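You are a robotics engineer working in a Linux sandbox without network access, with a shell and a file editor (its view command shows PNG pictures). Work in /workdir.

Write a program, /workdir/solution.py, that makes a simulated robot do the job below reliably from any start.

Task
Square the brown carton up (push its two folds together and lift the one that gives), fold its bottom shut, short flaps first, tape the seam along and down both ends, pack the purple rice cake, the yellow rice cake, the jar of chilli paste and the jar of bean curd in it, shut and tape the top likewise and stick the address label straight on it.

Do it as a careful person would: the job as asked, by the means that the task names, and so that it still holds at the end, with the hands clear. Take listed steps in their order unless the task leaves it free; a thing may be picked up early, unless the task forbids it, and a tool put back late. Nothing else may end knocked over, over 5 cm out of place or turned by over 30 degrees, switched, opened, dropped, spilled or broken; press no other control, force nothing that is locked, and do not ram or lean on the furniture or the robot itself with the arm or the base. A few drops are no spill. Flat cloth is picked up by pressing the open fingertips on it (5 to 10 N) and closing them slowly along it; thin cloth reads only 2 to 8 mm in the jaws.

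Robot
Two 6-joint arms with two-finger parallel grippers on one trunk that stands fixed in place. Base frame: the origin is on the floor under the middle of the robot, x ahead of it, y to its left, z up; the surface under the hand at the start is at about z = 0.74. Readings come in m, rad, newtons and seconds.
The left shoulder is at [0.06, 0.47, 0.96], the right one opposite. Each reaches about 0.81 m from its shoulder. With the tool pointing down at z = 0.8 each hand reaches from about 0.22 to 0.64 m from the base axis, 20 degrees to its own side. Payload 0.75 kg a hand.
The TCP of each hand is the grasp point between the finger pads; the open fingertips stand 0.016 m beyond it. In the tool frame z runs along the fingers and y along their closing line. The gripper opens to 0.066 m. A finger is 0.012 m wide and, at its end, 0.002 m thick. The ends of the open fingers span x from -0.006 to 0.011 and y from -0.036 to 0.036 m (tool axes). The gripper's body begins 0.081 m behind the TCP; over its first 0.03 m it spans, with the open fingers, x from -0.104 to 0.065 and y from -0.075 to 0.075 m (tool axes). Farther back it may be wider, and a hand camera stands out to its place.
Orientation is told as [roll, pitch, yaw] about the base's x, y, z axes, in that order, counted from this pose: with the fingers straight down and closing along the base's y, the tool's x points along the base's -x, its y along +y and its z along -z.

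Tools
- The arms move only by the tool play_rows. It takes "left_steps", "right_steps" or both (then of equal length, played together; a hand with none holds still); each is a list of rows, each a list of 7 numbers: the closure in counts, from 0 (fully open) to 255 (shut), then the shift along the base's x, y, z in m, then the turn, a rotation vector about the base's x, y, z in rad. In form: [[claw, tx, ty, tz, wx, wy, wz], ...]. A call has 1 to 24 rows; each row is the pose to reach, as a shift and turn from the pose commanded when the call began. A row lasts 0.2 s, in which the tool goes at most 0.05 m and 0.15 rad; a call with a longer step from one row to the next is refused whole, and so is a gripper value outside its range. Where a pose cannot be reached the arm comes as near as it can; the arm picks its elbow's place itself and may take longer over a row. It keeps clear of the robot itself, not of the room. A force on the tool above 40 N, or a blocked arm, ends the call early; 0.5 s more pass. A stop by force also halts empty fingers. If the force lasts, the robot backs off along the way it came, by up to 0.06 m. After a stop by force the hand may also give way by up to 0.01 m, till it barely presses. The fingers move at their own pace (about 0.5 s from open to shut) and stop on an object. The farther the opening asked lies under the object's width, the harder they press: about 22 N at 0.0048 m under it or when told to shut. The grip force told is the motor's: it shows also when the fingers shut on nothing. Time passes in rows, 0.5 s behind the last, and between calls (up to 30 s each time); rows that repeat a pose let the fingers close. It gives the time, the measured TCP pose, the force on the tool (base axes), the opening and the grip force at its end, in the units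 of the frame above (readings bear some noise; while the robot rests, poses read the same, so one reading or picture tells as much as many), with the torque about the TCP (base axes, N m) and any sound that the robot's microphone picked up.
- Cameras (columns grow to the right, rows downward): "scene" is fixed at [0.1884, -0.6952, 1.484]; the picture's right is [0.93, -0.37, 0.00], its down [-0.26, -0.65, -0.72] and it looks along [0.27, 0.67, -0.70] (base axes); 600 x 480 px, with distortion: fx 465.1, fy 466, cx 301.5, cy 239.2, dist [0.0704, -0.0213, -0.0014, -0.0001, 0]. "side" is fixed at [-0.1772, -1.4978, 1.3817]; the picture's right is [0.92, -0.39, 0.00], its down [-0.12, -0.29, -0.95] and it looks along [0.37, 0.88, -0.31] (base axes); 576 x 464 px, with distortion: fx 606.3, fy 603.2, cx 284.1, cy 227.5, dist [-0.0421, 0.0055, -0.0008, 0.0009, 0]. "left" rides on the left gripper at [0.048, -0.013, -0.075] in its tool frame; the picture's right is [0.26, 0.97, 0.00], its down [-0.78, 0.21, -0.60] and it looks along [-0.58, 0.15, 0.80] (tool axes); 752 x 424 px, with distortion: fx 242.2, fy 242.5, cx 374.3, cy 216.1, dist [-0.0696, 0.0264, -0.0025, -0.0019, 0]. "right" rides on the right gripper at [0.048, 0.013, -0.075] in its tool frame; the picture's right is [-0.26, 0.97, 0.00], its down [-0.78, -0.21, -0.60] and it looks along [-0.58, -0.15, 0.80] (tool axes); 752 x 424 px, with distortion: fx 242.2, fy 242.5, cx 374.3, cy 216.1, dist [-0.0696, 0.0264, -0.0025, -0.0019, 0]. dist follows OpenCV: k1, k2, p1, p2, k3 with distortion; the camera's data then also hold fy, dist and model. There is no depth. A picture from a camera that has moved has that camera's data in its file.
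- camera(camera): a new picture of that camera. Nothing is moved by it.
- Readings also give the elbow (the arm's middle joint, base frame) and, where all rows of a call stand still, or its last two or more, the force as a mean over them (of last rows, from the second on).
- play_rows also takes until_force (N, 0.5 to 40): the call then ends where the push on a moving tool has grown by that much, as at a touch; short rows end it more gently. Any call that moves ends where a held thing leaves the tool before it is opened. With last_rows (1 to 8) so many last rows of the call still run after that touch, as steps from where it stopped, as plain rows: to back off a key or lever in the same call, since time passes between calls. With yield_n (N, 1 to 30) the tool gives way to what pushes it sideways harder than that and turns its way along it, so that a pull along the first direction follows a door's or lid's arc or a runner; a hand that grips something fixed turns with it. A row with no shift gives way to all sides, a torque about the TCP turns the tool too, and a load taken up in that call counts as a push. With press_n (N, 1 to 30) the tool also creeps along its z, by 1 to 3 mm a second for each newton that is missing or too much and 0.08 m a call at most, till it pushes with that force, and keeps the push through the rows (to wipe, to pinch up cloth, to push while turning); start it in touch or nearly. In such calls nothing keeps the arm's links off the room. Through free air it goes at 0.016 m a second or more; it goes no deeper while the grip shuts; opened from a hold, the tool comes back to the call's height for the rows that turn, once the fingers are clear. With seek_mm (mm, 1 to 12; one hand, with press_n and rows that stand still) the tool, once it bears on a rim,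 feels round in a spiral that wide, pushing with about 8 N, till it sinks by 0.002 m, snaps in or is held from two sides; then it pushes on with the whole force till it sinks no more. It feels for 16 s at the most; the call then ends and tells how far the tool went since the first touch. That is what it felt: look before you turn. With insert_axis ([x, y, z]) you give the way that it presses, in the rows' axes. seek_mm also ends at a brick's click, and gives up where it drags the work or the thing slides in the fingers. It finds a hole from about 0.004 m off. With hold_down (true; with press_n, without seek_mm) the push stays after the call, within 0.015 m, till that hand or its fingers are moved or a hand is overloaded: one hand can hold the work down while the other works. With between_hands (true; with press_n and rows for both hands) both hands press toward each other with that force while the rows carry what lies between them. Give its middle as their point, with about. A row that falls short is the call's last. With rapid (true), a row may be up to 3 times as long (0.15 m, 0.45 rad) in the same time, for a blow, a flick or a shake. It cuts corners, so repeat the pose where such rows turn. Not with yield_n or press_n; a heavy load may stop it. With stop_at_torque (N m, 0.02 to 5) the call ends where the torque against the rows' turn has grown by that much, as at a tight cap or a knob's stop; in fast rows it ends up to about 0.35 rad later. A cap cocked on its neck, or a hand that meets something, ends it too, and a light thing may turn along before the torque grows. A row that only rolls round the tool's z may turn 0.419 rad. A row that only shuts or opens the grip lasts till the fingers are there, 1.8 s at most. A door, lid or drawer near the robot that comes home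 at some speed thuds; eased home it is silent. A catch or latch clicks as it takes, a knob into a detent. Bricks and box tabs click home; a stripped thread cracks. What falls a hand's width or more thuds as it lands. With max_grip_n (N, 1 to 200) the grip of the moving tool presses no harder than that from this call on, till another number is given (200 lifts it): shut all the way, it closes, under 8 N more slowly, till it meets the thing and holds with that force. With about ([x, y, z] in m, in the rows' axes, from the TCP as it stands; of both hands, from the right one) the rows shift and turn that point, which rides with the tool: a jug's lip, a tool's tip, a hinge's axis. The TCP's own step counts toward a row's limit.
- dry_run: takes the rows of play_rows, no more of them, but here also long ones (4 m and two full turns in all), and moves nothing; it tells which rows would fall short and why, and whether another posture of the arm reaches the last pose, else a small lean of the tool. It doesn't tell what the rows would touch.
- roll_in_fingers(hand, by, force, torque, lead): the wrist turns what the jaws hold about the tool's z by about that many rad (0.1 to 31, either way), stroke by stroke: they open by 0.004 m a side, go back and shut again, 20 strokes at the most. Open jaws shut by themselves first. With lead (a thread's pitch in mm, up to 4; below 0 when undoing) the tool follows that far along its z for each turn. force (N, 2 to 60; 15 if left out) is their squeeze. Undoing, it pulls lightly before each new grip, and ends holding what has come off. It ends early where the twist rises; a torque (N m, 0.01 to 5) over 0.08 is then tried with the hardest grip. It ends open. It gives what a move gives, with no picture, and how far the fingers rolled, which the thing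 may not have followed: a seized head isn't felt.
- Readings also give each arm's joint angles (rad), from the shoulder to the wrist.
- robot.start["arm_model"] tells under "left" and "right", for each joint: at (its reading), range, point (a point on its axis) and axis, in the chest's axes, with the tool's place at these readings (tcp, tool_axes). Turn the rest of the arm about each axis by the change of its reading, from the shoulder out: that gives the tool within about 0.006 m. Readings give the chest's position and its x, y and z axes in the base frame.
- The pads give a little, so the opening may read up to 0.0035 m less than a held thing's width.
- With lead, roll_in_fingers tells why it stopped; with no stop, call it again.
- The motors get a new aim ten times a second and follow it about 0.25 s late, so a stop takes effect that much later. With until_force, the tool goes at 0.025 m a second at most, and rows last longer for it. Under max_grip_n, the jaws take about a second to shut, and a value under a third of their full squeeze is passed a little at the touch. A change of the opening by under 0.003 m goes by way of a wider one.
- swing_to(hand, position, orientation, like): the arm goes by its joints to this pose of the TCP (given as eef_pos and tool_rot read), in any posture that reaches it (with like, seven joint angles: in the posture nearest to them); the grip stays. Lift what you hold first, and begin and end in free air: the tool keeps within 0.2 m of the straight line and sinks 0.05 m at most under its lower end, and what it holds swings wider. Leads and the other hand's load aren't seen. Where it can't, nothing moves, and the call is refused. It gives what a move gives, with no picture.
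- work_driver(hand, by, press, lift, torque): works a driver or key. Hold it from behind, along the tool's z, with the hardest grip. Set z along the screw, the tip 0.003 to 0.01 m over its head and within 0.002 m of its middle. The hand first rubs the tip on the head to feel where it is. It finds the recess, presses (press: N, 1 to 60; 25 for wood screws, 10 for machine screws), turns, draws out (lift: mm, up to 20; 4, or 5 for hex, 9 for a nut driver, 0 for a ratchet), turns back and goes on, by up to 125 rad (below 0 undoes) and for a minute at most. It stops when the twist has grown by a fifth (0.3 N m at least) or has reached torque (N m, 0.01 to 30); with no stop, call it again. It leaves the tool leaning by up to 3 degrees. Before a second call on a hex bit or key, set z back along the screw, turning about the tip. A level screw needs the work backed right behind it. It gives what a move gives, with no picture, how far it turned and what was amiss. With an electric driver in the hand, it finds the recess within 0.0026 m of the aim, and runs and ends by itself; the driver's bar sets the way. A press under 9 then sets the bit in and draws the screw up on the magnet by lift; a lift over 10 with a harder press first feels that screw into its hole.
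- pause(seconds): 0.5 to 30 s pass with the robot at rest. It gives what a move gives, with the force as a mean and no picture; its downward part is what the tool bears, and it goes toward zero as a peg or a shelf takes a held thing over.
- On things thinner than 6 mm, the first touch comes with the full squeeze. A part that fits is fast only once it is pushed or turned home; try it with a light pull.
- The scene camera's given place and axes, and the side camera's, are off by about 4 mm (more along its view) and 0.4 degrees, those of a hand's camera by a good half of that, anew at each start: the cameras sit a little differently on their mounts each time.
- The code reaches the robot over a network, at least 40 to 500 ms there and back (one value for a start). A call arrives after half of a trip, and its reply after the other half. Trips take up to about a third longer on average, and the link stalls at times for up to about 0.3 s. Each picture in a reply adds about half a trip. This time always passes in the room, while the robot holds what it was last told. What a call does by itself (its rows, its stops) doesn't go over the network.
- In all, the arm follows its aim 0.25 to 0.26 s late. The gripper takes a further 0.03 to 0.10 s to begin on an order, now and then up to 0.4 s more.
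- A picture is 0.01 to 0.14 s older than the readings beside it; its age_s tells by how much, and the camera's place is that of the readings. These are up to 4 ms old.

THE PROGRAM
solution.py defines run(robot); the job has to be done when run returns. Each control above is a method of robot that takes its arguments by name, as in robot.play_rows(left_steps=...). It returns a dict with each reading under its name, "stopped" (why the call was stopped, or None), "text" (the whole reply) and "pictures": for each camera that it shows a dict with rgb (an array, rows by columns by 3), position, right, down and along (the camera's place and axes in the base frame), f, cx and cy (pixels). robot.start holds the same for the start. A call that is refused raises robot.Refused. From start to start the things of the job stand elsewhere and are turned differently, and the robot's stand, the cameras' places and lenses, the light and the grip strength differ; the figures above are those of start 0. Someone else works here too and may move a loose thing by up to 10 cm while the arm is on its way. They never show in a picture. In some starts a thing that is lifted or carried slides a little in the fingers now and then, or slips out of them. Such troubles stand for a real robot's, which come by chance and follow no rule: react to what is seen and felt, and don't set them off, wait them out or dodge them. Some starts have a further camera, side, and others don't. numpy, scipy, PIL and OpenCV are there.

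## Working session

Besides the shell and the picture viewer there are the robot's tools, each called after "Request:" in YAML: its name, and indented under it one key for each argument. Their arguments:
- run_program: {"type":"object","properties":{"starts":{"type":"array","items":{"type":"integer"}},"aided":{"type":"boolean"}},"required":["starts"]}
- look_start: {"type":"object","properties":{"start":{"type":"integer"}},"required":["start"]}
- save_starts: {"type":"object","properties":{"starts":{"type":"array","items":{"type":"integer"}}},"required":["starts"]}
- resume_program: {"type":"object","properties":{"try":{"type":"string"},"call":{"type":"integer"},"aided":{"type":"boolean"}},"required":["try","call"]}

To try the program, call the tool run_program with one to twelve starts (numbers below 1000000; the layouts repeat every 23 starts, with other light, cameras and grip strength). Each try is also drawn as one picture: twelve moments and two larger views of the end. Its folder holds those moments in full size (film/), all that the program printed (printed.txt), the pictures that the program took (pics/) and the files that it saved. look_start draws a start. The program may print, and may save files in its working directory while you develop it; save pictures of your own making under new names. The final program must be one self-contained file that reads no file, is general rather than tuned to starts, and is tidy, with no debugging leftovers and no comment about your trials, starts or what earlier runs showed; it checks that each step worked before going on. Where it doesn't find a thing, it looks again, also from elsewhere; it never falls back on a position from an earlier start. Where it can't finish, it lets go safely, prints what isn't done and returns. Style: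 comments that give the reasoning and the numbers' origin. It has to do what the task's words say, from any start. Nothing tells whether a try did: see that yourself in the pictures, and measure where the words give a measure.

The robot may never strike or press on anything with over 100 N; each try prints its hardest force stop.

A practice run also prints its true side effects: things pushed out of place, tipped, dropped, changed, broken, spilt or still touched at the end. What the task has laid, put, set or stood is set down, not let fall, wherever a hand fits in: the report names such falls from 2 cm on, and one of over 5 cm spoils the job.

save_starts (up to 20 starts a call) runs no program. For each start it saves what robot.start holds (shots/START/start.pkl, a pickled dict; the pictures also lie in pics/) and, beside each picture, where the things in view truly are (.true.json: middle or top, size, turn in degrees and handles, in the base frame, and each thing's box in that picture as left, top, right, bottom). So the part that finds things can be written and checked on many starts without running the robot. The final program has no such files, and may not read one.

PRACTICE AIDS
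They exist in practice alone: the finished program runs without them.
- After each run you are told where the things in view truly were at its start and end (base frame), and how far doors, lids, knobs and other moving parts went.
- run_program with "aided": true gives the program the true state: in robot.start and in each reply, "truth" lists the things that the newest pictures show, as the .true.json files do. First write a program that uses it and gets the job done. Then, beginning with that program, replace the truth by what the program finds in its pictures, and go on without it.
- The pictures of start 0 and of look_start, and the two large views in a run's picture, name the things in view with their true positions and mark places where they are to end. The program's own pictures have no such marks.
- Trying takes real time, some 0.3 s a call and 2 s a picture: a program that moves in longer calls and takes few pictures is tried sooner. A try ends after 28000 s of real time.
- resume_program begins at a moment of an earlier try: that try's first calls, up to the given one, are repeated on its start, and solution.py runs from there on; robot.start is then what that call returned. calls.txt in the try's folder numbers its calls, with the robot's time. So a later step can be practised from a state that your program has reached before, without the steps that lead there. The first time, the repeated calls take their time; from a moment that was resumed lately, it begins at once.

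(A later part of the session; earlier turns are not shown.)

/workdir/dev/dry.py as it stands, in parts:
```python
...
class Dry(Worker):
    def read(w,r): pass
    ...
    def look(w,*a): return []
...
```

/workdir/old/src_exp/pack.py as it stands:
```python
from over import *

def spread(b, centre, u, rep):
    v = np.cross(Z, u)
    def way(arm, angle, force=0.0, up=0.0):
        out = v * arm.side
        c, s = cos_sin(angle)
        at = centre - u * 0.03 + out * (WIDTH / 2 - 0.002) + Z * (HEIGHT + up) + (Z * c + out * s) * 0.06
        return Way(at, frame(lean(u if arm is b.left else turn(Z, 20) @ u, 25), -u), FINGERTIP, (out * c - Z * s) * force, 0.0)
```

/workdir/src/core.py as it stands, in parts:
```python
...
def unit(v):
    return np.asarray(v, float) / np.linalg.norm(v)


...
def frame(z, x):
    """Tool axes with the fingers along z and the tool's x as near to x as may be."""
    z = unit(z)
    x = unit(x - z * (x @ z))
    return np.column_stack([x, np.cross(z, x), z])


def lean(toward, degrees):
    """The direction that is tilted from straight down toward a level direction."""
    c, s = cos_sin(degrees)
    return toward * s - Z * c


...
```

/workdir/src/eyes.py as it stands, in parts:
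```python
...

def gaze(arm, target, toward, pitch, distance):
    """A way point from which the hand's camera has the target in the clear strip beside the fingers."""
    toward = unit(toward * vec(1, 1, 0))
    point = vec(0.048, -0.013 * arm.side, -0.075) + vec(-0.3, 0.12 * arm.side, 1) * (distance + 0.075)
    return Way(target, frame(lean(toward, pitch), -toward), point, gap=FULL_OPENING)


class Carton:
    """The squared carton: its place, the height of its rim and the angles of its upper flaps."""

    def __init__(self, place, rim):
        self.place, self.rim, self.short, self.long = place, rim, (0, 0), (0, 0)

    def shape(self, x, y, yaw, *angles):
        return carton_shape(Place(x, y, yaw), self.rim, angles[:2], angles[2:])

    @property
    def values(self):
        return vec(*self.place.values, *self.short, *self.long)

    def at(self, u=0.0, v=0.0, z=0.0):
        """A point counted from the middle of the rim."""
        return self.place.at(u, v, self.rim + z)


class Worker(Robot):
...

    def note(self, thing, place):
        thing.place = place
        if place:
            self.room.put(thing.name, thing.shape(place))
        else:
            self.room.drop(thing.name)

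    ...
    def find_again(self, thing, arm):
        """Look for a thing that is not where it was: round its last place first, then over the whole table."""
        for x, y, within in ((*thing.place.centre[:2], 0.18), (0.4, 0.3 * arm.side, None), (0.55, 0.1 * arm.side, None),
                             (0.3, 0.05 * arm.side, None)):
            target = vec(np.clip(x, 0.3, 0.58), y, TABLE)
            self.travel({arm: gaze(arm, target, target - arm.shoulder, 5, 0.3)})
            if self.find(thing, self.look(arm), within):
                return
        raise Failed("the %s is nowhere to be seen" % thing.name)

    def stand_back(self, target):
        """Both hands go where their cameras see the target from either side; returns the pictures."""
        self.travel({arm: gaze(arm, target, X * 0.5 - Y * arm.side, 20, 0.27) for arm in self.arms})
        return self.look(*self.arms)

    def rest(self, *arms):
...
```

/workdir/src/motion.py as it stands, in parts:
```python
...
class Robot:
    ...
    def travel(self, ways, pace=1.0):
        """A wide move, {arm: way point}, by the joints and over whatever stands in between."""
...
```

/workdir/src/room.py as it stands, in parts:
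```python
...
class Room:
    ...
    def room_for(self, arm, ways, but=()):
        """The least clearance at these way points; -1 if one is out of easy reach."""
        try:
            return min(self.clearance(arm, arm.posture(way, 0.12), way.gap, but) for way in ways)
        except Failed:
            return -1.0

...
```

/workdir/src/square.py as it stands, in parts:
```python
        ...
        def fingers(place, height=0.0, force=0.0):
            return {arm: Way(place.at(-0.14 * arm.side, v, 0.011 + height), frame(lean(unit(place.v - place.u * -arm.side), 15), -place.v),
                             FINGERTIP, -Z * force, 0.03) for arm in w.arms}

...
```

```bash
cd /workdir; cat src/square.py src/fold.py src/pack.py
```

```text
from goods import *

# ---------------------------------------------------------------- squaring the carton up

# The two corners of a fingertip, on the side of the tool's -x and +x.
TOE, HEEL = vec(-0.006, 0, 0.016), vec(0.006, 0, 0.016)


def see_flat(w):
    if not w.find(w.flat, w.stand_back(w.flat.place.centre * vec(0, 1, 1) + X * max(w.flat.place.centre[0], 0.36)), 0.2):
        raise Failed("the flat carton is not to be seen")


def slide_flat(w):
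    """Slide the flat carton to its place under both hands' fingertips, which grip better than the table."""
    goal, gun = w.plan.flat, gun_shape(w.gun.place)
    for _ in range(4):
        start = w.flat.place
        if start.near(goal, 0.012, 4):
            return
        v = np.clip(0.43 - (start.centre[0] + goal.centre[0]) / 2, -0.09, 0.09)

        def fingers(place, height=0.0, force=0.0):
            return {arm: Way(place.at(-0.14 * arm.side, v, 0.011 + height), frame(lean(unit(place.v - place.u * -arm.side), 15), -place.v),
                             FINGERTIP, -Z * force, 0.03) for arm in w.arms}

        # Sideways first or last, whichever keeps farther from the gun.
        corner = max((start.toward(goal, 0.5), Place(start.centre[0], *goal.values[1:]), Place(*start.values[:1], goal.centre[1], start.yaw)),
                     key=lambda place: min(separation(flat_shape(place.toward(end, t)), gun) for end in (start, goal) for t in (0, 0.5, 0.9)))
        w.travel(fingers(start, 0.06))
        w.go(fingers(start, 0.01))
        w.move(fingers(start, 0, 7), step=0.005)
        w.move([fingers(place, 0, 7) for place in (corner, goal)], step=0.012, swing=0.03)
        w.go({arm: Way(arm.point(FINGERTIP) + Z * 0.05, arm.goal.R, FINGERTIP) for arm in w.arms})
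        w.note(w.flat, goal)
        see_flat(w)
    raise Failed("the flat carton would not slide to its place")


def part_the_layers(w, rise):
    """Squeeze the two folds and lift the right one, which gives. Returns where the fingertips met the folds.

    The layers part only if a fingertip's corner bears on the crease itself, `rise` above the table."""
    left, right = w.arms
    for _ in range(3):
        flat = w.flat.place
        u = flat.u
        axes = {left: frame(lean(u, 6), -u), right: frame(lean(-u, 15), u)}

        def beside(height):
            return {arm: Way(flat.at(-arm.side * (FLAT[0] / 2 + 0.012), 0, height), axes[arm], TOE, gap=0.03) for arm in w.arms}

        w.travel(beside(0.1))
        if w.find(w.flat, w.look(*w.arms), 0.2) and w.flat.place.near(flat, 0.015, 4):
            break
        slide_flat(w)
    flat = w.flat.place
    w.go(beside(0.01), within=0.003)
    if w.touch({left: -Z, right: -Z}, 0.03):
        raise Failed("the fingertips did not find the table")
    level = right.goal.at * vec(1, 1, 0) + Z * (right.point(TOE)[2] + rise)
    w.go({right: Way(level, axes[right], TOE)}, within=0.001)
    w.move({left: left.goal.moved(push=-Z * 3)})
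    for _ in range(15):
        w.move({left: left.goal.moved(u * 0.003), right: right.goal.moved(-u * 0.003)})
        if right.behind() @ -u > 0.003 and (left.behind() - right.behind()) @ u > 0.012:
            break
    near, far = left.point(TOE), right.point(TOE)
    span = np.linalg.norm(far - near)

    def squeeze(force, lift):
        return {left: Way(near, axes[left], TOE, u * force - Z * 4),
                right: Way(far + Z * lift - u * lift ** 2 / 0.45, axes[right], TOE, -u * force)}

    for force, lift in ((7, 0), (9, 0.02), (14, 0.035), (19, 0.045), (14, 0.06)):
        w.move(squeeze(force, lift), step=0.01)
    # With the fold 0.06 m up, a carton that has opened is 0.008 m shorter than one that only tilts.
    if not 0.005 < span - np.linalg.norm(right.point(TOE) - left.point(TOE)) < 0.02:
        w.move([squeeze(7, 0.02), squeeze(0, 0)], step=0.01)
        raise Failed("the carton's layers did not part")
    return near, far


def on_the_fold(crease, u, angle, hold, drive=1.5):
    """The right fingertips on the upper fold, holding toward the crease below and driving round it."""
    c, s = cos_sin(angle)
    radial, along = u * c + Z * s, Z * c - u * s
    return Way(crease + radial * WIDTH, frame(lean(-u, 15), u), TOE, along * drive - radial * hold, 0.03)


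def overbend(w, crease, u):
    """Push the walls on to where their creases stop, at 135 degrees: from there they spring back to square."""
    right = w.right
    w.move({right: [on_the_fold(crease, u, *stage) for stage in ((100, 7), (110, 5), (120, 4), (128, 3), (132, 2.5))]}, step=0.01)
    w.touch({right: -Z}, 0.03)
    crease = right.point(TOE) - (Z - u) * WIDTH * np.sqrt(0.5)
    w.move({right: [on_the_fold(crease, u, angle, 2, 0.5) for angle in (125, 115, 105, 95, 89)]}, step=0.01)
    w.go({right: right.goal.moved(Z * 0.03 + u * 0.01, push=Z * 0)})
    return Place(*(crease - u * LENGTH / 2)[:2], heading(u))


def raise_the_walls(w, far):
    """Swing the right fold up about the crease below it, while the left fingers keep the carton from leaving.

    They lean back as the left wall rises, and push the carton along so that the hand has room for that."""
    left, right = w.arms
    u = w.flat.place.u
    heel, crease = left.point(HEEL) + Z * 0.001, far - u * WIDTH - Z * 0.006
    slide = max((w.plan.squared.at(-LENGTH / 2) - heel) @ u, 0.01)
    for angle, part in ((28, 0), (34, 0.3), (40, 0.6), (48, 0.9), (56, 1), (66, 1), (76, 1), (88, 1)):
        tilt = np.interp(angle, [38, 80], [6, 50])
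        stop = Way(heel + u * (slide * part + 0.012 * (1 - cos_sin(tilt)[0])), frame(lean(u, tilt), -u), HEEL, u * 4)
        if not w.move({left: stop, right: on_the_fold(crease + u * slide * part, u, angle, 4)}, step=0.01):
            raise Failed("the carton jammed as it was raised")
    crease = crease + u * (slide - left.behind() @ u)
    w.move({right: on_the_fold(crease, u, 92, 7)})
    clear = left.goal.moved(push=Z * 0)
    w.go({left: [clear.moved(Z * 0.015 - u * 0.01), clear.moved(Z * 0.08 - u * 0.05),
                 Way(clear.at + Z * 0.17 - u * 0.19, frame(lean(u, 40), -u), HEEL)]})
    return overbend(w, crease, u)


def see_tube(w, place, angle=90):
    w.room.put("carton", tube_shape(place, angle))
    fit = w.fit_carton(w.stand_back(place.at(z=0.1)), lambda x, y, yaw, angle: tube_shape(Place(x, y, yaw), angle),
                       (*place.values, angle), (0.02, 0.02, 5, 10))
    return Place(*fit.values[:3]), fit.values[3]


def square_up(w):
    for rise in (0.0055, 0.007, 0.004, 0.0085):
        slide_flat(w)
        try:
            _, far = part_the_layers(w, rise)
            break
        except Failed:
            w.withdraw()
            see_flat(w)
    else:
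        raise Failed("the flat carton would not open")
    place = raise_the_walls(w, far)
    w.note(w.flat, None)
    for _ in range(3):
        place, angle = see_tube(w, place)
        if angle > 80:
            w.carton = Carton(place, None)
            return
        crease = place.at(LENGTH / 2, 0, 0.002)
        touching = on_the_fold(crease, place.u, angle, 0, 0)
        w.travel({w.right: touching.moved(place.u * 0.02 + Z * 0.02, gap=0.03)})
        w.move({w.right: [on_the_fold(crease, place.u, between, 5) for between in np.linspace(angle, 92, 5)]}, step=0.01)
        place = overbend(w, crease, place.u)
    raise Failed("the carton does not stay square")


def stand_on_its_top(w):
    """Lift the carton by both short bottom flaps; it swings down and is set on its top flaps."""
    start, end = w.carton.place, w.plan.standing

    def pinch(place, v, height, pitch, gap=None, back=0.0):
        R = frame(lean(place.v, pitch), -place.v)
        return {arm: Way(place.at(-arm.side * LENGTH / 2, v, height) - R[:, 2] * back, R, gap=gap) for arm in w.arms}

    # The fingers come in high, where the hands' cameras pass over the arms' plate.
    w.travel(pinch(start, -0.14, 0.2, 48, 0.04, 0.04))
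    w.go([pinch(start, -0.122, 0.122, 48, back=0.045), pinch(start, -0.122, 0.122, 48), pinch(start, -0.122, 0.095, 48)], within=0.002)
    # A light grip lets the flaps turn between the pads.
    w.move(pinch(start, -0.122, 0.095, 48, 0.0), hold=5, max_grip_n=3)
    w.move([pinch(start.toward(end, t), -0.122 * (1 - t), height, pitch)
            for t, height, pitch in ((0.1, 0.15, 48), (0.3, 0.22, 48), (0.7, 0.28, 40), (1, 0.29, 25), (1, 0.285, 11))], step=0.02)
    w.move(pinch(end, 0, 0.264, 11), step=0.01)
    w.move(pinch(end, 0, 0.264, 11, 0.03), hold=2, max_grip_n=200)
    w.go(pinch(end, 0, 0.264, 20, back=0.05))
    w.expect(place=end, rim=UPSIDE_DOWN)
    w.see_carton()
from square import *

# ---------------------------------------------------------------- folding flaps
# A crease springs back: held for some seconds at an angle, a flap comes to rest at 0.8 of it less 24 degrees.
# The long flaps pass only over short ones that lie level, so those are bent far into the carton.


def on_flap(carton, inward, angle, radius, R, point, force=0.0, gap=None, aside=0.0):
    """A tool point on the outside of the short flap that folds along `inward`."""
    c, s = cos_sin(angle)
    outside = Z * s - inward * c
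    hinge = carton.at(0, aside, -0.005) - inward * LENGTH / 2
    return Way(hinge + (inward * s + Z * c) * radius + outside * 0.003, R, point, -outside * force, gap)


def on_short_flap(carton, inward, angle, force=0.0, flipped=False):
    """Fingertips that follow a short flap down into the carton, bearing first with one corner, then the other."""
    side = 1 if flipped else -1
    corners = (0.008, -0.006) if flipped else (-0.006, 0.008)
    return on_flap(carton, inward, angle, 0.06, frame(lean(inward, np.interp(angle, [60, 150], [32, 3])), inward * side),
                   vec(np.interp(angle, [60, 120], corners), 0, 0.016), force, 0.01)


# The fingertips' way with a long flap: (inward from the wall, above the rim, push inward, push down).
LONG_FLAP_WAY = ((0, 0.066, 2, 0), (0.018, 0.064, 4, 1), (0.033, 0.058, 4, 1.5), (0.047, 0.048, 3, 2.5),
                 (0.058, 0.033, 2, 3.5), (0.064, 0.017, 1, 4), (0.066, 0, 0, 6))


def on_long_flap(carton, arm, inside, height, across=0.0, down=0.0):
    """Open fingers, well apart along the flap so that the carton does not turn."""
    inward = -carton.place.v * arm.side
    return Way(carton.at(z=height + 0.002) + inward * (inside - WIDTH / 2 - 0.002),
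               frame(lean(inward, np.interp(inside, [0.02, 0.06], [44, 35])), Z), vec(0.008, 0, 0.016),
               inward * across - Z * down, 0.06)


def fold_long_flaps(w, *arms):
    """These hands fold the long flaps on their sides and keep them down."""
    carton = w.carton
    outside = {arm: min(0.062 * cos_sin(carton.long[arm is w.left])[1], 0) - 0.022 for arm in arms}
    w.travel({arm: on_long_flap(carton, arm, outside[arm] - 0.01, 0.085) for arm in arms})
    w.go({arm: on_long_flap(carton, arm, outside[arm], 0.062) for arm in arms}, within=0.003)
    for stages in (LONG_FLAP_WAY[:2], LONG_FLAP_WAY[2:3], LONG_FLAP_WAY[3:4], LONG_FLAP_WAY[4:]):
        went = w.move({arm: [on_long_flap(carton, arm, *stage) for stage in stages] for arm in arms}, step=0.011)
        if not went or max(np.linalg.norm(arm.behind()) for arm in arms) > 0.024:
            raise Failed("a long flap jams on a short one")


def leave_long_flaps(w):
    w.robot.pause(seconds=7)
    w.go({arm: [on_long_flap(w.carton, arm, *stage[:2]) for stage in LONG_FLAP_WAY[-2:1:-1]]
          + [on_long_flap(w.carton, arm, -0.03, 0.08)] for arm in w.arms})
    w.expect(short=(90, 90), long=(50, 50))


def drag_by_flap(w, goal):
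    """Bring the open carton to its place by the long flap on its right."""
    carton, right = w.carton, w.right
    for _ in range(3):
        start = carton.place
        if start.near(goal, 0.014, 5):
            return

        def pinch(place, up=0.0, gap=None):
            along = -lean(-place.v, carton.long[0])
            return Way(place.at(0.03, -WIDTH / 2, carton.rim) + along * (FLAP - 0.022 + up), frame(-along, place.u), gap=gap)

        w.travel({right: pinch(start, 0.06, 0.04)})
        w.go({right: pinch(start)}, within=0.002)
        w.grip(right, 0.0)
        w.move({right: [pinch(start.toward(goal, t)) for t in np.linspace(0, 1, 9)]}, step=0.02)
        w.grip(right, 0.04)
        w.go({right: pinch(goal, 0.06)})
        w.expect(place=goal)
        w.see_carton()
    if not carton.place.near(goal, 0.025, 8):
        raise Failed("the carton could not be brought to its place")


def fold_bottom(w):
    carton = w.carton

    def short_flaps(angle, force=0.0):
        return {arm: on_short_flap(carton, carton.place.u * arm.side, angle, force, flipped=True) for arm in w.arms}

    drag_by_flap(w, w.plan.standing)
    w.travel({arm: way.moved(Z * 0.06 - carton.place.u * arm.side * 0.02, gap=0.01) for arm, way in short_flaps(-25).items()})
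    w.go(short_flaps(-20), within=0.003)
    w.move([short_flaps(angle, 3) for angle in (*range(-10, 151, 10), 157)], step=0.02)
    w.robot.pause(seconds=7)
    w.move([short_flaps(angle) for angle in range(150, 59, -10)], step=0.02)
    w.go({arm: arm.goal.moved(Z * 0.08) for arm in w.arms})
    w.expect(short=(90, 90))
    w.see_carton()
    drag_by_flap(w, w.plan.taping)
    fold_long_flaps(w, *w.arms)
    leave_long_flaps(w)


def fold_top(w):
    """The goods leave room to overbend only the near short flap; the right hand holds the far one down.

    It stands astride the right long flap, so its outer finger also keeps the carton from sliding."""
    carton, (left, right) = w.carton, w.arms
    w.see_carton()
    u = carton.place.u
    astride = turn(u, 20) @ frame(lean(-u, 40), -Z)

    def short_flaps(angle, force=0.0):
        finger = vec(np.interp(angle, [30, 70], [-0.006, 0.008]), -FULL_OPENING / 2, 0.016)
        return {left: on_short_flap(carton, u, angle, force),
                right: on_flap(carton, -u, angle, np.interp(angle, [40, 90], [0.062, 0.055]), astride, finger, force,
                               FULL_OPENING, np.interp(angle, [40, 90], [-0.06, -0.029]))}

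    w.travel({arm: way.moved(Z * 0.04, gap=way.gap) for arm, way in short_flaps(-20).items()})
    w.go(short_flaps(-20), within=0.003)
    w.move([short_flaps(angle, 2 if angle < 50 else 3) for angle in range(-5, 96, 10)], step=0.02)
    w.move({left: [on_short_flap(carton, u, angle, 3) for angle in range(105, 146, 10)]}, step=0.02)
    w.robot.pause(seconds=9)
    w.move({left: [on_short_flap(carton, u, angle) for angle in range(135, 59, -15)]}, step=0.02)
    w.expect(short=(90, 90))
    fold_long_flaps(w, left)
    leaving = right.goal.moved(push=Z * 0)
    w.go({right: [leaving.moved(carton.place.axes @ offset) for offset in (vec(0.02, -0.02, 0.02), vec(0.07, -0.04, 0.06))]})
    w.expect(long=(carton.long[0], 90))
    fold_long_flaps(w, right)
    leave_long_flaps(w)


def turn_over(w):
    """Clamp the carton between the open left fingers, which roll it over, and the right fingertips as a pivot."""
    carton, (left, right) = w.carton, w.arms
    start, end = carton.place, w.plan.packing
    # The clamp sits at the carton's centre of weight, this far from its bottom.
    depth = 0.085

    def clamp(t, force=9.0, out=0.0, up=0.0):
        c, s = cos_sin(180 * t)
        place = start.toward(end, t)
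        # Half-way, with the left hand level, the carton is swung to where that wrist is not stretched.
        v = place.moved(yaw=(-10 - place.yaw) * s).v
        at = place.at(z=np.interp(t, [0, 1], [UPSIDE_DOWN - depth, depth]) + up)
        half = WIDTH / 2 + 0.002 + out
        return {left: Way(at + v * (half + 0.007 * abs(cos_sin(42 * c)[1])), turn(v, -20 - 180 * t) @ frame(lean(-v, 90 - 42 * c), Z),
                          (0.002, 0, 0.016), -v * force, FULL_OPENING),
                right: Way(at - v * half, frame(lean(turn(Z, 20) @ v, 60), Z), (0.008, 0, 0.016), v * force, 0.0)}

    w.travel(clamp(0, 0, 0.04, 0.1))
    w.go(clamp(0, 0, 0.015), within=0.002)
    w.move(clamp(0), step=0.005)
    w.move([clamp(t, up=0.03 + 0.065 * abs(cos_sin(180 * t)[1]) ** 0.5) for t in (0, 0.05, *np.arange(1, 11) / 10)], step=0.015)
    w.move(clamp(1, up=-0.002), step=0.008)
    w.go([clamp(1, 0, 0.02), clamp(1, 0, 0.04, 0.04)])
    w.expect(place=end, rim=UPRIGHT, short=(0, 0), long=(0, 0))
    w.see_carton()
    drag_by_flap(w, end)
from fold import *

# ---------------------------------------------------------------- packing


def spread_long_flaps(w):
    """Bend the long flaps outward, so that the hand's rail passes between them."""
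    carton = w.carton

    def inside(angle, force=0.0, up=0.0):
        c, s = cos_sin(angle)
        return {arm: Way(carton.at(-0.035, arm.side * (WIDTH / 2 - 0.002), up - BOARD) + (Z * c + out * s) * 0.068,
                         frame(lean(-out, 8), -out), (-0.004, 0, 0.016), (out * c - Z * s) * force, 0.0)
                for arm in w.arms for out in [carton.place.v * arm.side]}

    start = -10 - max(*carton.long, 0)
    w.travel(inside(start, 0, 0.06))
    w.go(inside(start), within=0.003)
    w.move([inside(angle, 2) for angle in (0, 20, 40, 60)], step=0.01, hold=10)
    w.go([inside(30, 0, 0.02), inside(30, 0, 0.05)])
    w.expect(long=(-25, -25))
    w.see_carton()


def put_in(w, thing, side):
    """Cakes lie side by side at the near end, jars stand at the far end; `side` is -1 or 1."""
    left, place = w.left, w.carton.place
    u, pitch = place.u, packing_pitch(thing)
    # The hand turns or rolls a little, which keeps its rail in the middle of the opening.
    if is_jar(thing):
        R, at, slant = turn(Z, side * 20) @ frame(lean(u, pitch), -u), place.at(0.068, side * 0.031, 0.049), 0.025
    else:
        R, at, slant = turn(u, side * 13) @ frame(lean(u, pitch), -u), place.at(-0.03, side * 0.029, 0.033), 0
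    over = Way(place.at(-0.02, 0, 0.245), frame(lean(u, 26), -u))
    entry, low = Way(at - u * slant + Z * 0.12, R), Way(at - u * slant * 0.4 + Z * 0.04, R)
    w.travel({left: over}, pace=0.7)
    w.go({left: entry}, within=0.003)
    w.move({left: [low, Way(at, R)]}, step=0.01)
    if left.behind()[2] < -0.02:
        w.go({left: [entry, over]}, step=0.02)
        raise Failed("the %s does not go down into the carton" % thing.name)
    left.empty()
    w.grip(left, 0.062)
    w.note(thing, None)
    w.move({left: [low, entry, over]}, step=0.02)


def pack(w):
    if max(w.carton.long) > -15:
        spread_long_flaps(w)
    w.rest(w.right)
    for thing, side in zip(w.goods, (-1, 1, -1, 1)):
        if thing.place:
            pitch = packing_pitch(thing)
            if best_grasp(w, w.room, thing, thing.place, (pitch,))[1] < 0.004:
                move_aside(w, thing)
            pick(w, thing, (pitch,))
            put_in(w, thing, side)
```

```bash
cd /workdir; cat src/tape.py src/label.py dev/harness.py dev/stages.py dev/dry.py dev/show.py
```

```text
from pack import *

# ---------------------------------------------------------------- taping

# The fingers take the gun's handle here, leaning toward the roller; once lifted it droops between the
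# pads until the handle's end rests against the hand.
GRIP_ON_GUN, PICK_LEAN, HELD_LEAN = vec(-0.047, HANDLE[1], 0), 34, 52


def on_gun(w, place, up=0.0):
    """The grasp on the lying gun. The last joint cannot quite make half a turn, so the hand may stand askew."""
    for askew in (0, 3, -3, 6, -6, 9, -9, 12, -12, 15, -15):
        axes = turn(Z, askew) @ place.axes @ frame(lean(X, PICK_LEAN), X)
        ways = [Way(place.at(*GRIP_ON_GUN[:2], GUN_HEIGHT + height), axes, gap=None) for height in (0, 0.1)]
        postures = [q for way in ways for q in w.right.ik(way.p, way.R, 0.05) if q[4] > 0]
        if len(postures) == 2 and np.abs(postures[0] - postures[1]).max() < 1:
            return ways[0].moved(Z * up)
    raise Failed("the gun lies out of reach")


def take_gun(w):
    gun, right = w.gun, w.right
    for _ in range(4):
        planned = gun.place
        w.travel({right: gaze(right, planned.at(-0.02, 0, 0.04), planned.v, 3, 0.2)})
        if not w.find(gun, w.look(right), 0.15, right):
            w.find_again(gun, right)
        if not gun.place.near(planned, 0.04, 20):
            continue
        planned = gun.place
        w.travel({right: on_gun(w, planned, 0.06).moved(gap=0.06)})
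        w.go({right: on_gun(w, planned, 0.04)}, within=0.002)
        if w.move({right: on_gun(w, planned)}, step=0.015):
            w.grip(right, 0.0, max_grip_n=200)
            if 0.017 < right.width < 0.027:
                in_hand = frame(lean(X, HELD_LEAN), X)
                points = np.vstack([part[::5] for part in GUN[1:]])
                right.carry(4.5, (vec(0.035, -0.01, 0) - GRIP_ON_GUN) @ in_hand, (points - GRIP_ON_GUN) @ in_hand)
                w.room.drop(gun.name)
                w.go({right: on_gun(w, planned, 0.09)}, step=0.015)
                return
            w.grip(right, 0.06)
        w.go({right: on_gun(w, planned, 0.08)})
    raise Failed("the gun could not be gripped")


def put_gun_back(w):
    """Its drooping nose meets the table first, which turns it level again."""
    right, place = w.right, w.gun.place
    w.travel({right: on_gun(w, place, 0.09)}, pace=0.7)
    w.move({right: on_gun(w, place)}, step=0.01)
    right.empty()
    w.grip(right, 0.06)
    w.note(w.gun, place)
    w.go({right: on_gun(w, place, 0.06)})


class Stroke:
    """The gun's way along the seam toward the robot, told as that of its roller.

    x counts from the carton's middle along the stroke, z from its top; `lean` is how far the handle
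    leads. Where the roller truly sits in the hand is corrected on the way."""

    def __init__(self, carton):
        self.carton, self.along = carton, -carton.place.u
        self.in_hand = frame(lean(X, HELD_LEAN), X)
        self.roller = (ROLLER - GRIP_ON_GUN) @ self.in_hand

    def way(self, x, z, lean, push=0.0, down=0.0):
        c, s = cos_sin(lean)
        nose, blade = -self.along * s - Z * c, Z * s - self.along * c
        axes = np.column_stack([nose, blade, np.cross(nose, blade)])
        return Way(self.carton.at(-x, 0, z), axes @ self.in_hand, self.roller, self.along * push - Z * down)

    def correct(self, arm, offset):
        """The roller truly lies by this much from where the readings put it."""
        self.roller = self.roller + offset @ arm.R


def roller_from_seam(w, stroke):
    """Where the left camera sees the roller, beyond the seam's far end, against where it should be."""
    return np.zeros(3)


def draw_tape(w):
    """One strip up the far wall, along the seam and down the near wall, while the left hand holds the carton."""
    carton, (left, right) = w.carton, w.arms
    stroke = Stroke(carton)
    way, along, v = stroke.way, stroke.along, carton.place.v
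    wall, top = LENGTH / 2 + BOARD / 2 + ROLLER_RADIUS, ROLLER_RADIUS + 0.002

    def on_both_flaps(height, down=0.0, brace=0.0):
        return Way(carton.at(-0.08, 0, height + 0.003), frame(lean(-along, 42), -Z), TOE, -Z * down - along * brace, FULL_OPENING)

    def beside_seam(height, down=0.0, brace=0.0):
        return Way(carton.at(0.02, 0.055, height + 0.003), frame(lean(unit(-v - along * 0.6), 36), Z), (0.008, 0, 0.016),
                   -Z * down + along * brace, FULL_OPENING)

    w.travel({left: on_both_flaps(0.08)})
    w.go({left: on_both_flaps(0.06)}, within=0.003)
    w.move({left: [on_both_flaps(0.03, 5), on_both_flaps(0.002, 10)]}, step=0.01)
    w.expect(long=(90, 90))
    w.travel({right: way(-wall - 0.03, 0.035, -10)}, pace=0.7)
    for _ in range(3):
        w.go({right: way(-wall - 0.03, 0.035, -10)}, within=0.003)
        offset = roller_from_seam(w, stroke)
        stroke.correct(right, offset)
        if np.linalg.norm(offset) < 0.008:
            break
    w.go({right: [way(-wall - 0.025, 0, -12), way(-wall - 0.018, -0.052, -15)]}, within=0.003)
    if w.touch({right: along}, 0.045, lag=0.005):
        raise Failed("the roller did not find the far wall")
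    stroke.correct(right, along * ((carton.at(wall) - right.point(stroke.roller)) @ along))
    # The tape sticks where the roller bears with some 4 N; the joints' friction takes a part of each push.
    w.move({right: way(-wall, -0.052, -15, 9), left: on_both_flaps(0.002, 10, 4)}, step=0.005, hold=1)
    w.move({right: way(-wall, -0.004, -10, 8)}, step=0.008)
    w.move({right: [way(-wall, top, 0, 3), way(-0.121, 0.02, 10, 2, 2), way(-0.113, top, 15, 2, 11), way(-0.07, top, 22, 2, 11)],
            left: [on_both_flaps(0.002, 10)] * 4}, step=0.008)
    w.go({left: [on_both_flaps(0.03), on_both_flaps(0.05).moved(v * 0.15)]})
    w.move({right: way(0.06, top, 45, 1, 11)}, step=0.01)
    w.travel({left: beside_seam(0.05).moved(v * 0.05)})
    w.go({left: beside_seam(0.02)})
    w.move({left: beside_seam(0, 10)}, step=0.01)
    w.move({right: way(0.1, top, 52, 1, 10)}, step=0.01)
    w.move({right: [way(0.125, top, 52, 0, 5), way(wall + 0.006, 0.003, 52, 0, 1), way(wall + 0.012, -0.02, 52)]}, step=0.006)
    if w.touch({right: -along}, 0.04, lag=0.005):
        raise Failed("the roller did not find the near wall")
    wall = (right.goal.at - carton.at()) @ along
    w.move({right: [way(wall, z, 52, -10) for z in (-0.02, -0.008, -0.052)], left: [beside_seam(0, 10, 4)] * 3}, step=0.006)
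    # Tipping the gun toward its blade cuts the tape.
    w.move({right: way(wall, -0.052, 31, -7)}, step=0.01)
    w.move({right: [way(wall + 0.015, -0.05, 30), way(wall + 0.025, 0.05, 30)], left: [beside_seam(0, 10)] * 2}, step=0.01)
    w.go({right: way(0.1, 0.1, 25).moved(-v * 0.15), left: beside_seam(0.08)})


def tape_shut(w):
    w.see_carton()
    take_gun(w)
    draw_tape(w)
    put_gun_back(w)
    carton = w.carton
    u, v = carton.place.u, carton.place.v
    w.travel({w.left: gaze(w.left, carton.at(-LENGTH / 2), u - v * 0.6, 25, 0.17),
              w.right: gaze(w.right, carton.at(LENGTH / 2), v - u * 0.75, 30, 0.16)})
    w.see_carton(w.look(*w.arms))
from tape import *

# ---------------------------------------------------------------- the label


def pinching(at, along, gap=None):
    """The left fingers one above the other, pointing along the label and 30 degrees down."""
    return Way(at, frame(lean(along, 60), -np.cross(Z, along)), gap=gap)


def take_label(w):
    """Pinch the end that overhangs the feeder and peel the label up."""
    left, feeder = w.left, w.feeder
    for _ in range(4):
        planned = feeder.place
        w.travel({left: gaze(left, planned.at(z=FEEDER[2]), planned.u, 15, 0.13)})
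        if not w.find(feeder, [w.view("left", left)], 0.05, left):
            w.find_again(feeder, left)
        elif feeder.place.near(planned, 0.035, 20):
            break
    u = feeder.place.u
    pinch = pinching(feeder.place.at(0.004 - LABEL[0] / 2, 0, FEEDER[2] + 0.009), u, 0.03)
    w.travel({left: pinch.moved(Z * 0.02 - u * 0.045, gap=0.03)})
    w.go({left: pinch.moved(-u * 0.03)}, within=0.002)
    w.go({left: pinch}, within=0.002)
    w.grip(left, 0.0)
    w.move({left: [pinch.moved(Z * up - u * back) for up, back in ((0.02, 0.005), (0.05, 0.02), (0.16, 0.04))]}, step=0.009)


def stick_label(w):
    """Lay the hanging label beside the tape, far end first, and press it on."""
    carton, (left, right) = w.carton, w.arms
    take_label(w)
    u, v, aside = carton.place.u, carton.place.v, 0.041

    def holding(x, z, gap=None):
        return pinching(carton.at(x, aside, z + 0.001), u, gap)

    def pressing(x, z, force=0.0, y=0.0):
        return Way(carton.at(x, aside + y, z + 0.001), frame(lean(v, 15), -v), HEEL, -Z * force, 0.03)

    def press(x):
        w.go({right: [pressing(x, 0.03), pressing(x, 0.01)]})
        w.move({right: pressing(x, 0, 8)}, step=0.005, hold=2)

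    w.travel({left: holding(-0.023, 0.11), right: pressing(0.04, 0.09, y=-0.04)}, pace=0.6)
    w.go({left: holding(-0.023, 0.09)}, within=0.002)
    w.look(left, right)
    w.go({left: [holding(x, z) for x, z in ((-0.023, 0.072), (-0.032, 0.058), (-0.042, 0.04), (-0.048, 0.018))]}, step=0.006)
    press(0.035)
    w.grip(left, 0.015)
    w.move({left: holding(-0.085, 0.025)}, step=0.006)
    w.go({left: holding(-0.12, 0.09)})
    for x in (0, -0.03):
        w.go({right: right.goal.moved(Z * 0.02, push=Z * 0)})
        press(x)
    w.go({right: [pressing(-0.03, 0.03), pressing(-0.03, 0.09, y=-0.03)]})
    w.see_carton()
    w.rest(left, right)
"""development harness: logs against the truth, marks for resuming"""
import sys, os, pickle, traceback, time
sys.path[:0]=['/workdir/src','/workdir/dev']
from eyes import *
import eyes, motion
np.set_printoptions(precision=3, suppress=True, linewidth=200)
class Tap:
    """wraps the robot: keeps the time and the truth"""
    def __init__(s,robot):
        s._r=robot; s.start=robot.start; s.t=robot.start.get('time',0); s.truth={}; s.fresh={}; s.take(robot.start); s.Refused=getattr(robot,'Refused',Exception); s.calls=0
    def take(s,r):
        for t in r.get('truth') or []: k=t['name'].replace('brown carton ',''); s.truth[k]=t; s.fresh[k]=s.t
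    def __getattr__(s,name):
        def call(**k):
            r=getattr(s._r,name)(**k); s.t=r.get('time',s.t); s.take(r)
            if r.get('stopped'): print('   ! t=%.0f'%s.t,r['stopped'][:200])
            for l in r['text'].split('\n'):
                if 'as far as' in l: print('   ! t=%.0f'%s.t,l[:120])
            return r
        return call
TAP=None
def mm(e): return ','.join('%d'%round(x*1e3) for x in e)
def log(*a): print('%4.0f'%TAP.t,*a)
def now(k): return TAP.truth.get(k) if TAP.fresh.get(k,-9)>=TAP.t-0.01 else None
def true_place(name):
    if name=='flat carton':
        t=now('brown carton')
        if not t: return None
        return np.r_[(vec(*t['centre'])+turn(Z,t['yaw'])@X*0.085)[:2],t['yaw']]
    t=now({'tape gun':'red tape gun','label feeder':'address label'}.get(name,name))
    return t and np.r_[t['centre'][:2],t['yaw']+(0 if 'gun' in name else 90)]
def angles(): return ' '.join('%s=%.0f'%(''.join(w[0] for w in k.split()),v['now']) for k,v in sorted(TAP.truth.items()) if 'now' in v and now(k))
def state(w,tag=''): log(tag,' | '.join('%s e%s F%s w%.0f'%(a.name[0],mm(-a.behind()),np.round(a.force).astype(int),a.width*1e3) for a in w.arms))
def save_picture(name,ims,c=3):
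    import vis; vis.sheet(ims,c,1,name)
def install():
    find=Worker.find
    def logged_find(w,thing,views,within=None,trusted=None):
        f=find(w,thing,views,within,trusted); t=true_place(thing.name)
        if not f: log('find',thing.name,'NOT FOUND',t)
        elif VERBOSE[0] or within:
            p=thing.place.values
            log('find',thing.name,p.round(2),'' if t is None else 'err %s,%.0f'%(mm(p[:2]-t[:2]),0 if 'jar' in thing.name else wrap(p[2]-t[2],180)),'' if f is True else '%d/%.2f'%(f.support,f.agreement))
        return f
    Worker.find=logged_find
    fc=Worker.fit_carton
    def logged_fit(w,views,shape,guess,spread,trusted=None):
        try: f=fc(w,views,shape,guess,spread,trusted)
        except Failed: log('carton fit FAILED',guess,now('brown carton'),angles()); raise
        t=now('brown carton'); e=''
        if t:
            P=Place(*f.values[:3]); l=P.local(vec(*t['centre'])); e='true u%d v%d yaw%.0f tilt%d'%(l[0]*1e3,(l[1]-np.sign(l[1])*0.085*(t['tilt']>45))*1e3,wrap(t['yaw']-P.yaw,180),t['tilt'])
        log('carton',f.values[:2],f.values[2:].round(),'%d/%.2f'%(f.support,f.agreement),e,angles()); return f
    Worker.fit_carton=logged_fit
    route=Room.route
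    def logged_route(room,arm,way,*a,**k):
        r=route(room,arm,way,*a,**k)
        if room.miss>0.012: log('route of',arm.name,'short by %.0f mm'%(room.miss*1e3),'in',[f.name for f in traceback.extract_stack()[-6:-2] if f.name not in('<dictcomp>','travel')][-2:])
        return r
    Room.route=logged_route
VERBOSE=[True]
def run_stages(robot,stages,make,resume=None,until=None):
    """stages: [(name,function)]; resume=(run folder, stage name done)"""
    global TAP
    install(); marks={}
    if resume:
        marks=pickle.load(open('/workdir/%s/marks.pkl'%resume[0],'rb')); t,blob=marks[resume[1]]; w=loads(blob)
        TAP=w.robot=Tap(robot); TAP.t=t; names=[n for n,_ in stages]; stages=stages[names.index(resume[1])+1:]
    else:
        TAP=Tap(robot); w=make(TAP)
    for name,stage in stages:
        try: stage(w)
        except Exception as e:
            log('FAILED in',name,repr(e),*['%s:%d'%(os.path.basename(f.filename)[:-3],f.lineno) for f in traceback.extract_tb(e.__traceback__)][1:]); state(w)
            w.look(*w.arms); log(angles()); return w
        log('done',name); marks[name]=(TAP.t,dumps(w)); pickle.dump(marks,open('marks.pkl','wb'))
        if name==until: break
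    return w
def dumps(w):
    d=dict(w.__dict__); d.pop('robot'); d['things']={k:t.place for k,t in w.things.items()}
    for k in ('flat','gun','feeder','goods'): d.pop(k)
    return pickle.dumps(d)
def loads(blob):
    d=pickle.loads(blob); w=Worker.__new__(Worker); places=d.pop('things'); w.__dict__.update(d)
    w.things={t.name:t for t in things_of_the_job()}
    for k,p in places.items(): w.things[k].place=p
    w.flat,w.gun,w.feeder=(w.things[n] for n in ("flat carton","tape gun","label feeder")); w.goods=[t for n,t in w.things.items() if 'cake' in n or 'jar' in n]
    return w
from harness import *
from label import *
STAGES=[('survey',Worker.survey),('clear',clear_the_place),('square',square_up),('stand',stand_on_its_top),('bottom',fold_bottom),('tape1',tape_shut),
        ('over',turn_over),('pack',pack),('top',fold_top),('tape2',tape_shut),('label',stick_label)]
#!/usr/bin/env python3
"""kinematic dry run of all stages on the layouts: reach and clearance from everything but the carton"""
import sys,os,pickle,traceback,collections; sys.path[:0]=['/workdir/dev','/workdir/src']
from stages import *
import harness, square, tape, vis, t_survey
from truth import things
def layout(s):
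    f='/workdir/dev/layout_%d.pkl'%s
    if os.path.exists(f): return pickle.load(open(f,'rb'))
    V=vis.start_views(s); T=things(s); views=[V[k] for k in ('scene','left','right')]; P={}; others=[]
    for th in things_of_the_job():
        t=t_survey.true_place(T,th.name)
        if t is None:
            p=th.search(views,flat_shape(Place(*P['flat carton']))+others if th.name=='leaflet' else [])
            t=None if p is None else th.fit(views,p).values if th.colours else p.values
        P[th.name]=t
        if t is not None: others+=th.shape(Place(*t))
    green=blobs(grow(np.any([v.sample(v.shows(GREEN),GRID,False) for v in views],axis=0),-2),1000)
    P['table']=ConvexHull(GRID[np.any(green,axis=0)][:,:2]).equations
    pickle.dump(P,open(f,'wb')); return P
class Fake:
    def __init__(s,n): s.start=pickle.load(open('/workdir/shots/%d/start.pkl'%n,'rb')); s.t=0
    def play_rows(s,**k): s.t+=0.8+0.2*len(k.get('left_steps') or k.get('right_steps')); return dict(stopped=None,text='')
    def pause(s,seconds): s.t+=seconds
class Dry(Worker):
    def read(w,r): pass
    def move(w,paths,**k):
        paths=listed(paths); fr=[f.name for f in traceback.extract_stack() if f.filename.startswith('/workdir/src') and 'motion' not in f.filename and f.name[0]!='<']
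        for a,ways in paths.items():
            for way in ways:
                q=a.nearest(way.p,way.R,a.q_goal)
                if q is None: continue
                for name in w.room.faces:
                    if name in('carton','flat carton') or (fr[-1],name) in (('take_gun','tape gun'),('put_gun_back','tape gun')) or fr[-1] in('pick','set_aside') and name in w.busy: continue
                    r=copy.copy(w.room); r.faces={name:w.room.faces[name]}
                    p,R,places,_=a.fk(q); fin=FINGER_BALLS+vec(0,(way.gap if way.gap is not None else a.gap)/2,0,0); balls=np.vstack([HAND_BALLS,fin,fin*vec(1,-1,1,1),a.carried])
                    d=(r.distance(p+balls[:,:3]@R.T)-balls[:,3]).min(); key=(fr[-1],a.name[0],name.split()[-1] if 'rice' not in name else name[:6]); w.worst[key]=min(w.worst.get(key,1),d)
        ok=Robot.move(w,paths,**k)
        for a in paths:
            a.p,a.R,a.q=a.goal.p,a.goal.R,a.q_goal; a.width=max(a.gap,0.05 if a is w.left else 0.022)
        return ok
    def touch(w,directions,reach,**k):
        w.move({a:a.goal.moved(d*0.008) for a,d in directions.items()}); return []
    def view(w,*a): return None
    def look(w,*a): return []
    def find(w,thing,*a): w.busy=[thing.name]; return True
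    def fit_carton(w,views,shape,guess,spread,trusted=None):
        f=Fit(shape,guess,spread,[]); w.room.put('carton',f.parts); return f
route=Room.route
def logged(room,arm,way,*a,**k):
    r=route(room,arm,way,*a,**k)
    if room.miss>0.012: NOTES.append('route %s %s %d'%([f.name for f in traceback.extract_stack() if f.filename.startswith('/workdir/src') and 'motion' not in f.filename and f.name[0]!='<'][-1],arm.name[0],room.miss*1e3))
    return r
Room.route=logged
ptl=square.part_the_layers
def part(w,rise):
    try: ptl(w,rise)
    except Failed as e:
        if 'did not part' not in str(e): raise RuntimeError(e)
    f=w.flat.place; w.move({w.left:w.left.goal.moved(f.at(-0.205)-w.left.goal.at)}); return None,f.at(0.205,0,0.006)
square.part_the_layers=part
import goods
def counted(w,thing,f=goods.move_aside): NOTES.append('>'+thing.name.replace('jar of ','')[:3]); f(w,thing)
goods.move_aside=counted; import pack as packmod; sys.modules['pack'].move_aside=counted
if __name__=='__main__':
  for s in [int(a) for a in sys.argv[1:]] or range(23):
    P=layout(s); w=Dry(Fake(s)); w.worst={}; w.busy=[]; w.table=P['table']; NOTES=[]
    for k,t in w.things.items():
        if P[k] is not None: w.note(t,Place(*P[k]))
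    for name,f in STAGES[1:]:
        try: f(w)
        except Exception as e:
            NOTES.append('FAILED %s %r %s'%(name,e,['%s:%d'%(os.path.basename(f.filename)[:-3],f.lineno) for f in traceback.extract_tb(e.__traceback__)][1:4])); break
    print(s,'t=%.0f'%w.robot.t,'flat %.2f'%w.plan.flat.centre[1],'pack %.3f'%w.plan.packing.centre[1],*NOTES,'|',*['%s/%s/%s %d'%(*k,d*1e3) for k,d in w.worst.items() if d<0.002],flush=True)
#!/usr/bin/env python3
"""show.py RUN_START pattern [n0 n1] [-c classes]: montage of a run's pictures"""
import sys,glob,os; sys.path[:0]=['/workdir/dev']
from vis import *
import argparse
ap=argparse.ArgumentParser(); ap.add_argument('run'); ap.add_argument('n',nargs='*'); ap.add_argument('-c',type=int,default=3); ap.add_argument('-s',type=float,default=0.65); ap.add_argument('-k',action='store_true'); a=ap.parse_args()
d=glob.glob('/workdir/runs/%s'%a.run.replace('_','_start'))[0]; fs=sorted(glob.glob(d+'/pics/*.png'),key=lambda f:int(os.path.basename(f).split('_')[0]))
if not a.n: print(' '.join(os.path.basename(f)[:-4].replace('_left','l').replace('_right','r').replace('_scene','s') for f in fs)); sys.exit()
sel=[]
for n in a.n:
    if ':' in n: sel+=fs[slice(*[int(x) if x else None for x in n.replace('m','-').split(':')])]
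    else: sel+=[f for f in fs if int(os.path.basename(f).split('_')[0])==int(n)]
ims=[]
for f in sel:
    name=f.split('_')[-1]; first=[g for g in fs if g.endswith(name)][0]; v=run_view(f,colour_cast(cam.load(first)['rgb']))
    for k in (False,True)[:1+a.k]:
        im=np.ascontiguousarray(draw(v,classes=k)); cv2.putText(im,os.path.basename(f)[:-4],(4,18),0,0.6,(255,0,255),2); ims.append(im)
sheet(ims,a.c,a.s)
```

```bash
cd /workdir; sed -i 's/carton.long\[arm is w.left\]/carton.long[int(arm is w.left)]/' src/fold.py
python3 - <<'E'
import re
p='/workdir/src/eyes.py'; s=open(p).read()
old='''        self.travel({arm: gaze(arm, target, X * 0.5 - Y * arm.side, 20, 0.27) for arm in self.arms})
        return self.look(*self.arms)
'''
new='''        self.travel({arm: self.gaze(arm, target, X * 0.5 - Y * arm.side, 20, 0.27) for arm in self.arms})
        return self.look(*self.arms)
'''
assert old in s; s=s.replace(old,new)
old=s[s.index('def gaze(arm'):s.index('class Carton')]
s=s.replace(old,'')
new='''    def gaze(self, arm, target, toward, pitch, distance):
        """A way point from which the hand's camera has the target in the clear strip beside the fingers.

        The hand leans by `pitch` toward the level direction, or further if it has no room like that."""
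        toward = unit(toward * vec(1, 1, 0))
        point = vec(0.048, -0.013 * arm.side, -0.075) + vec(-0.3, 0.12 * arm.side, 1) * (distance + 0.075)
        ways = [Way(target, frame(lean(toward, pitch + more), -toward), point, gap=FULL_OPENING) for more in (0, 7, -7, 14, 21, 28)]
        return max(ways, key=lambda way: min(self.room.room_for(arm, [way]), 0.03))

    def note('''
s=s.replace('    def note(',new,1)
s=s.replace('self.travel({arm: gaze(arm','self.travel({arm: self.gaze(arm')
open(p,'w').write(s)
for f in ('tape','label'):
    p='/workdir/src/%s.py'%f; s=open(p).read(); s=re.sub(r': gaze\(',': w.gaze(',s); open(p,'w').write(s)
E
time python3 dev/dry.py 16 2 12
```

```text
16 t=133 flat -0.10 pack -0.025 FAILED bottom Failed('the left hand cannot reach [0.468 0.038 1.03 ]') ['fold:96', 'fold:41', 'motion:102'] | part_the_layers/r/gun -4 stand_on_its_top/l/slab -10 stand_on_its_top/r/slab -10
2 t=135 flat -0.17 pack -0.095 FAILED bottom Failed('the left hand cannot reach [ 0.468 -0.002  1.03 ]') ['fold:96', 'fold:41', 'motion:102'] | part_the_layers/l/feeder -3 square_up/l/feeder -5 raise_the_walls/l/feeder -4 stand_on_its_top/l/slab -10 stand_on_its_top/r/slab -10
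12 t=8 flat -0.13 pack -0.025 >pur FAILED clear Failed('there is no room to set the purple rice cake down') ['goods:152', 'dry:63', 'goods:141'] |
real	0m6.093s
user	0m5.858s
sys	0m0.173s
```

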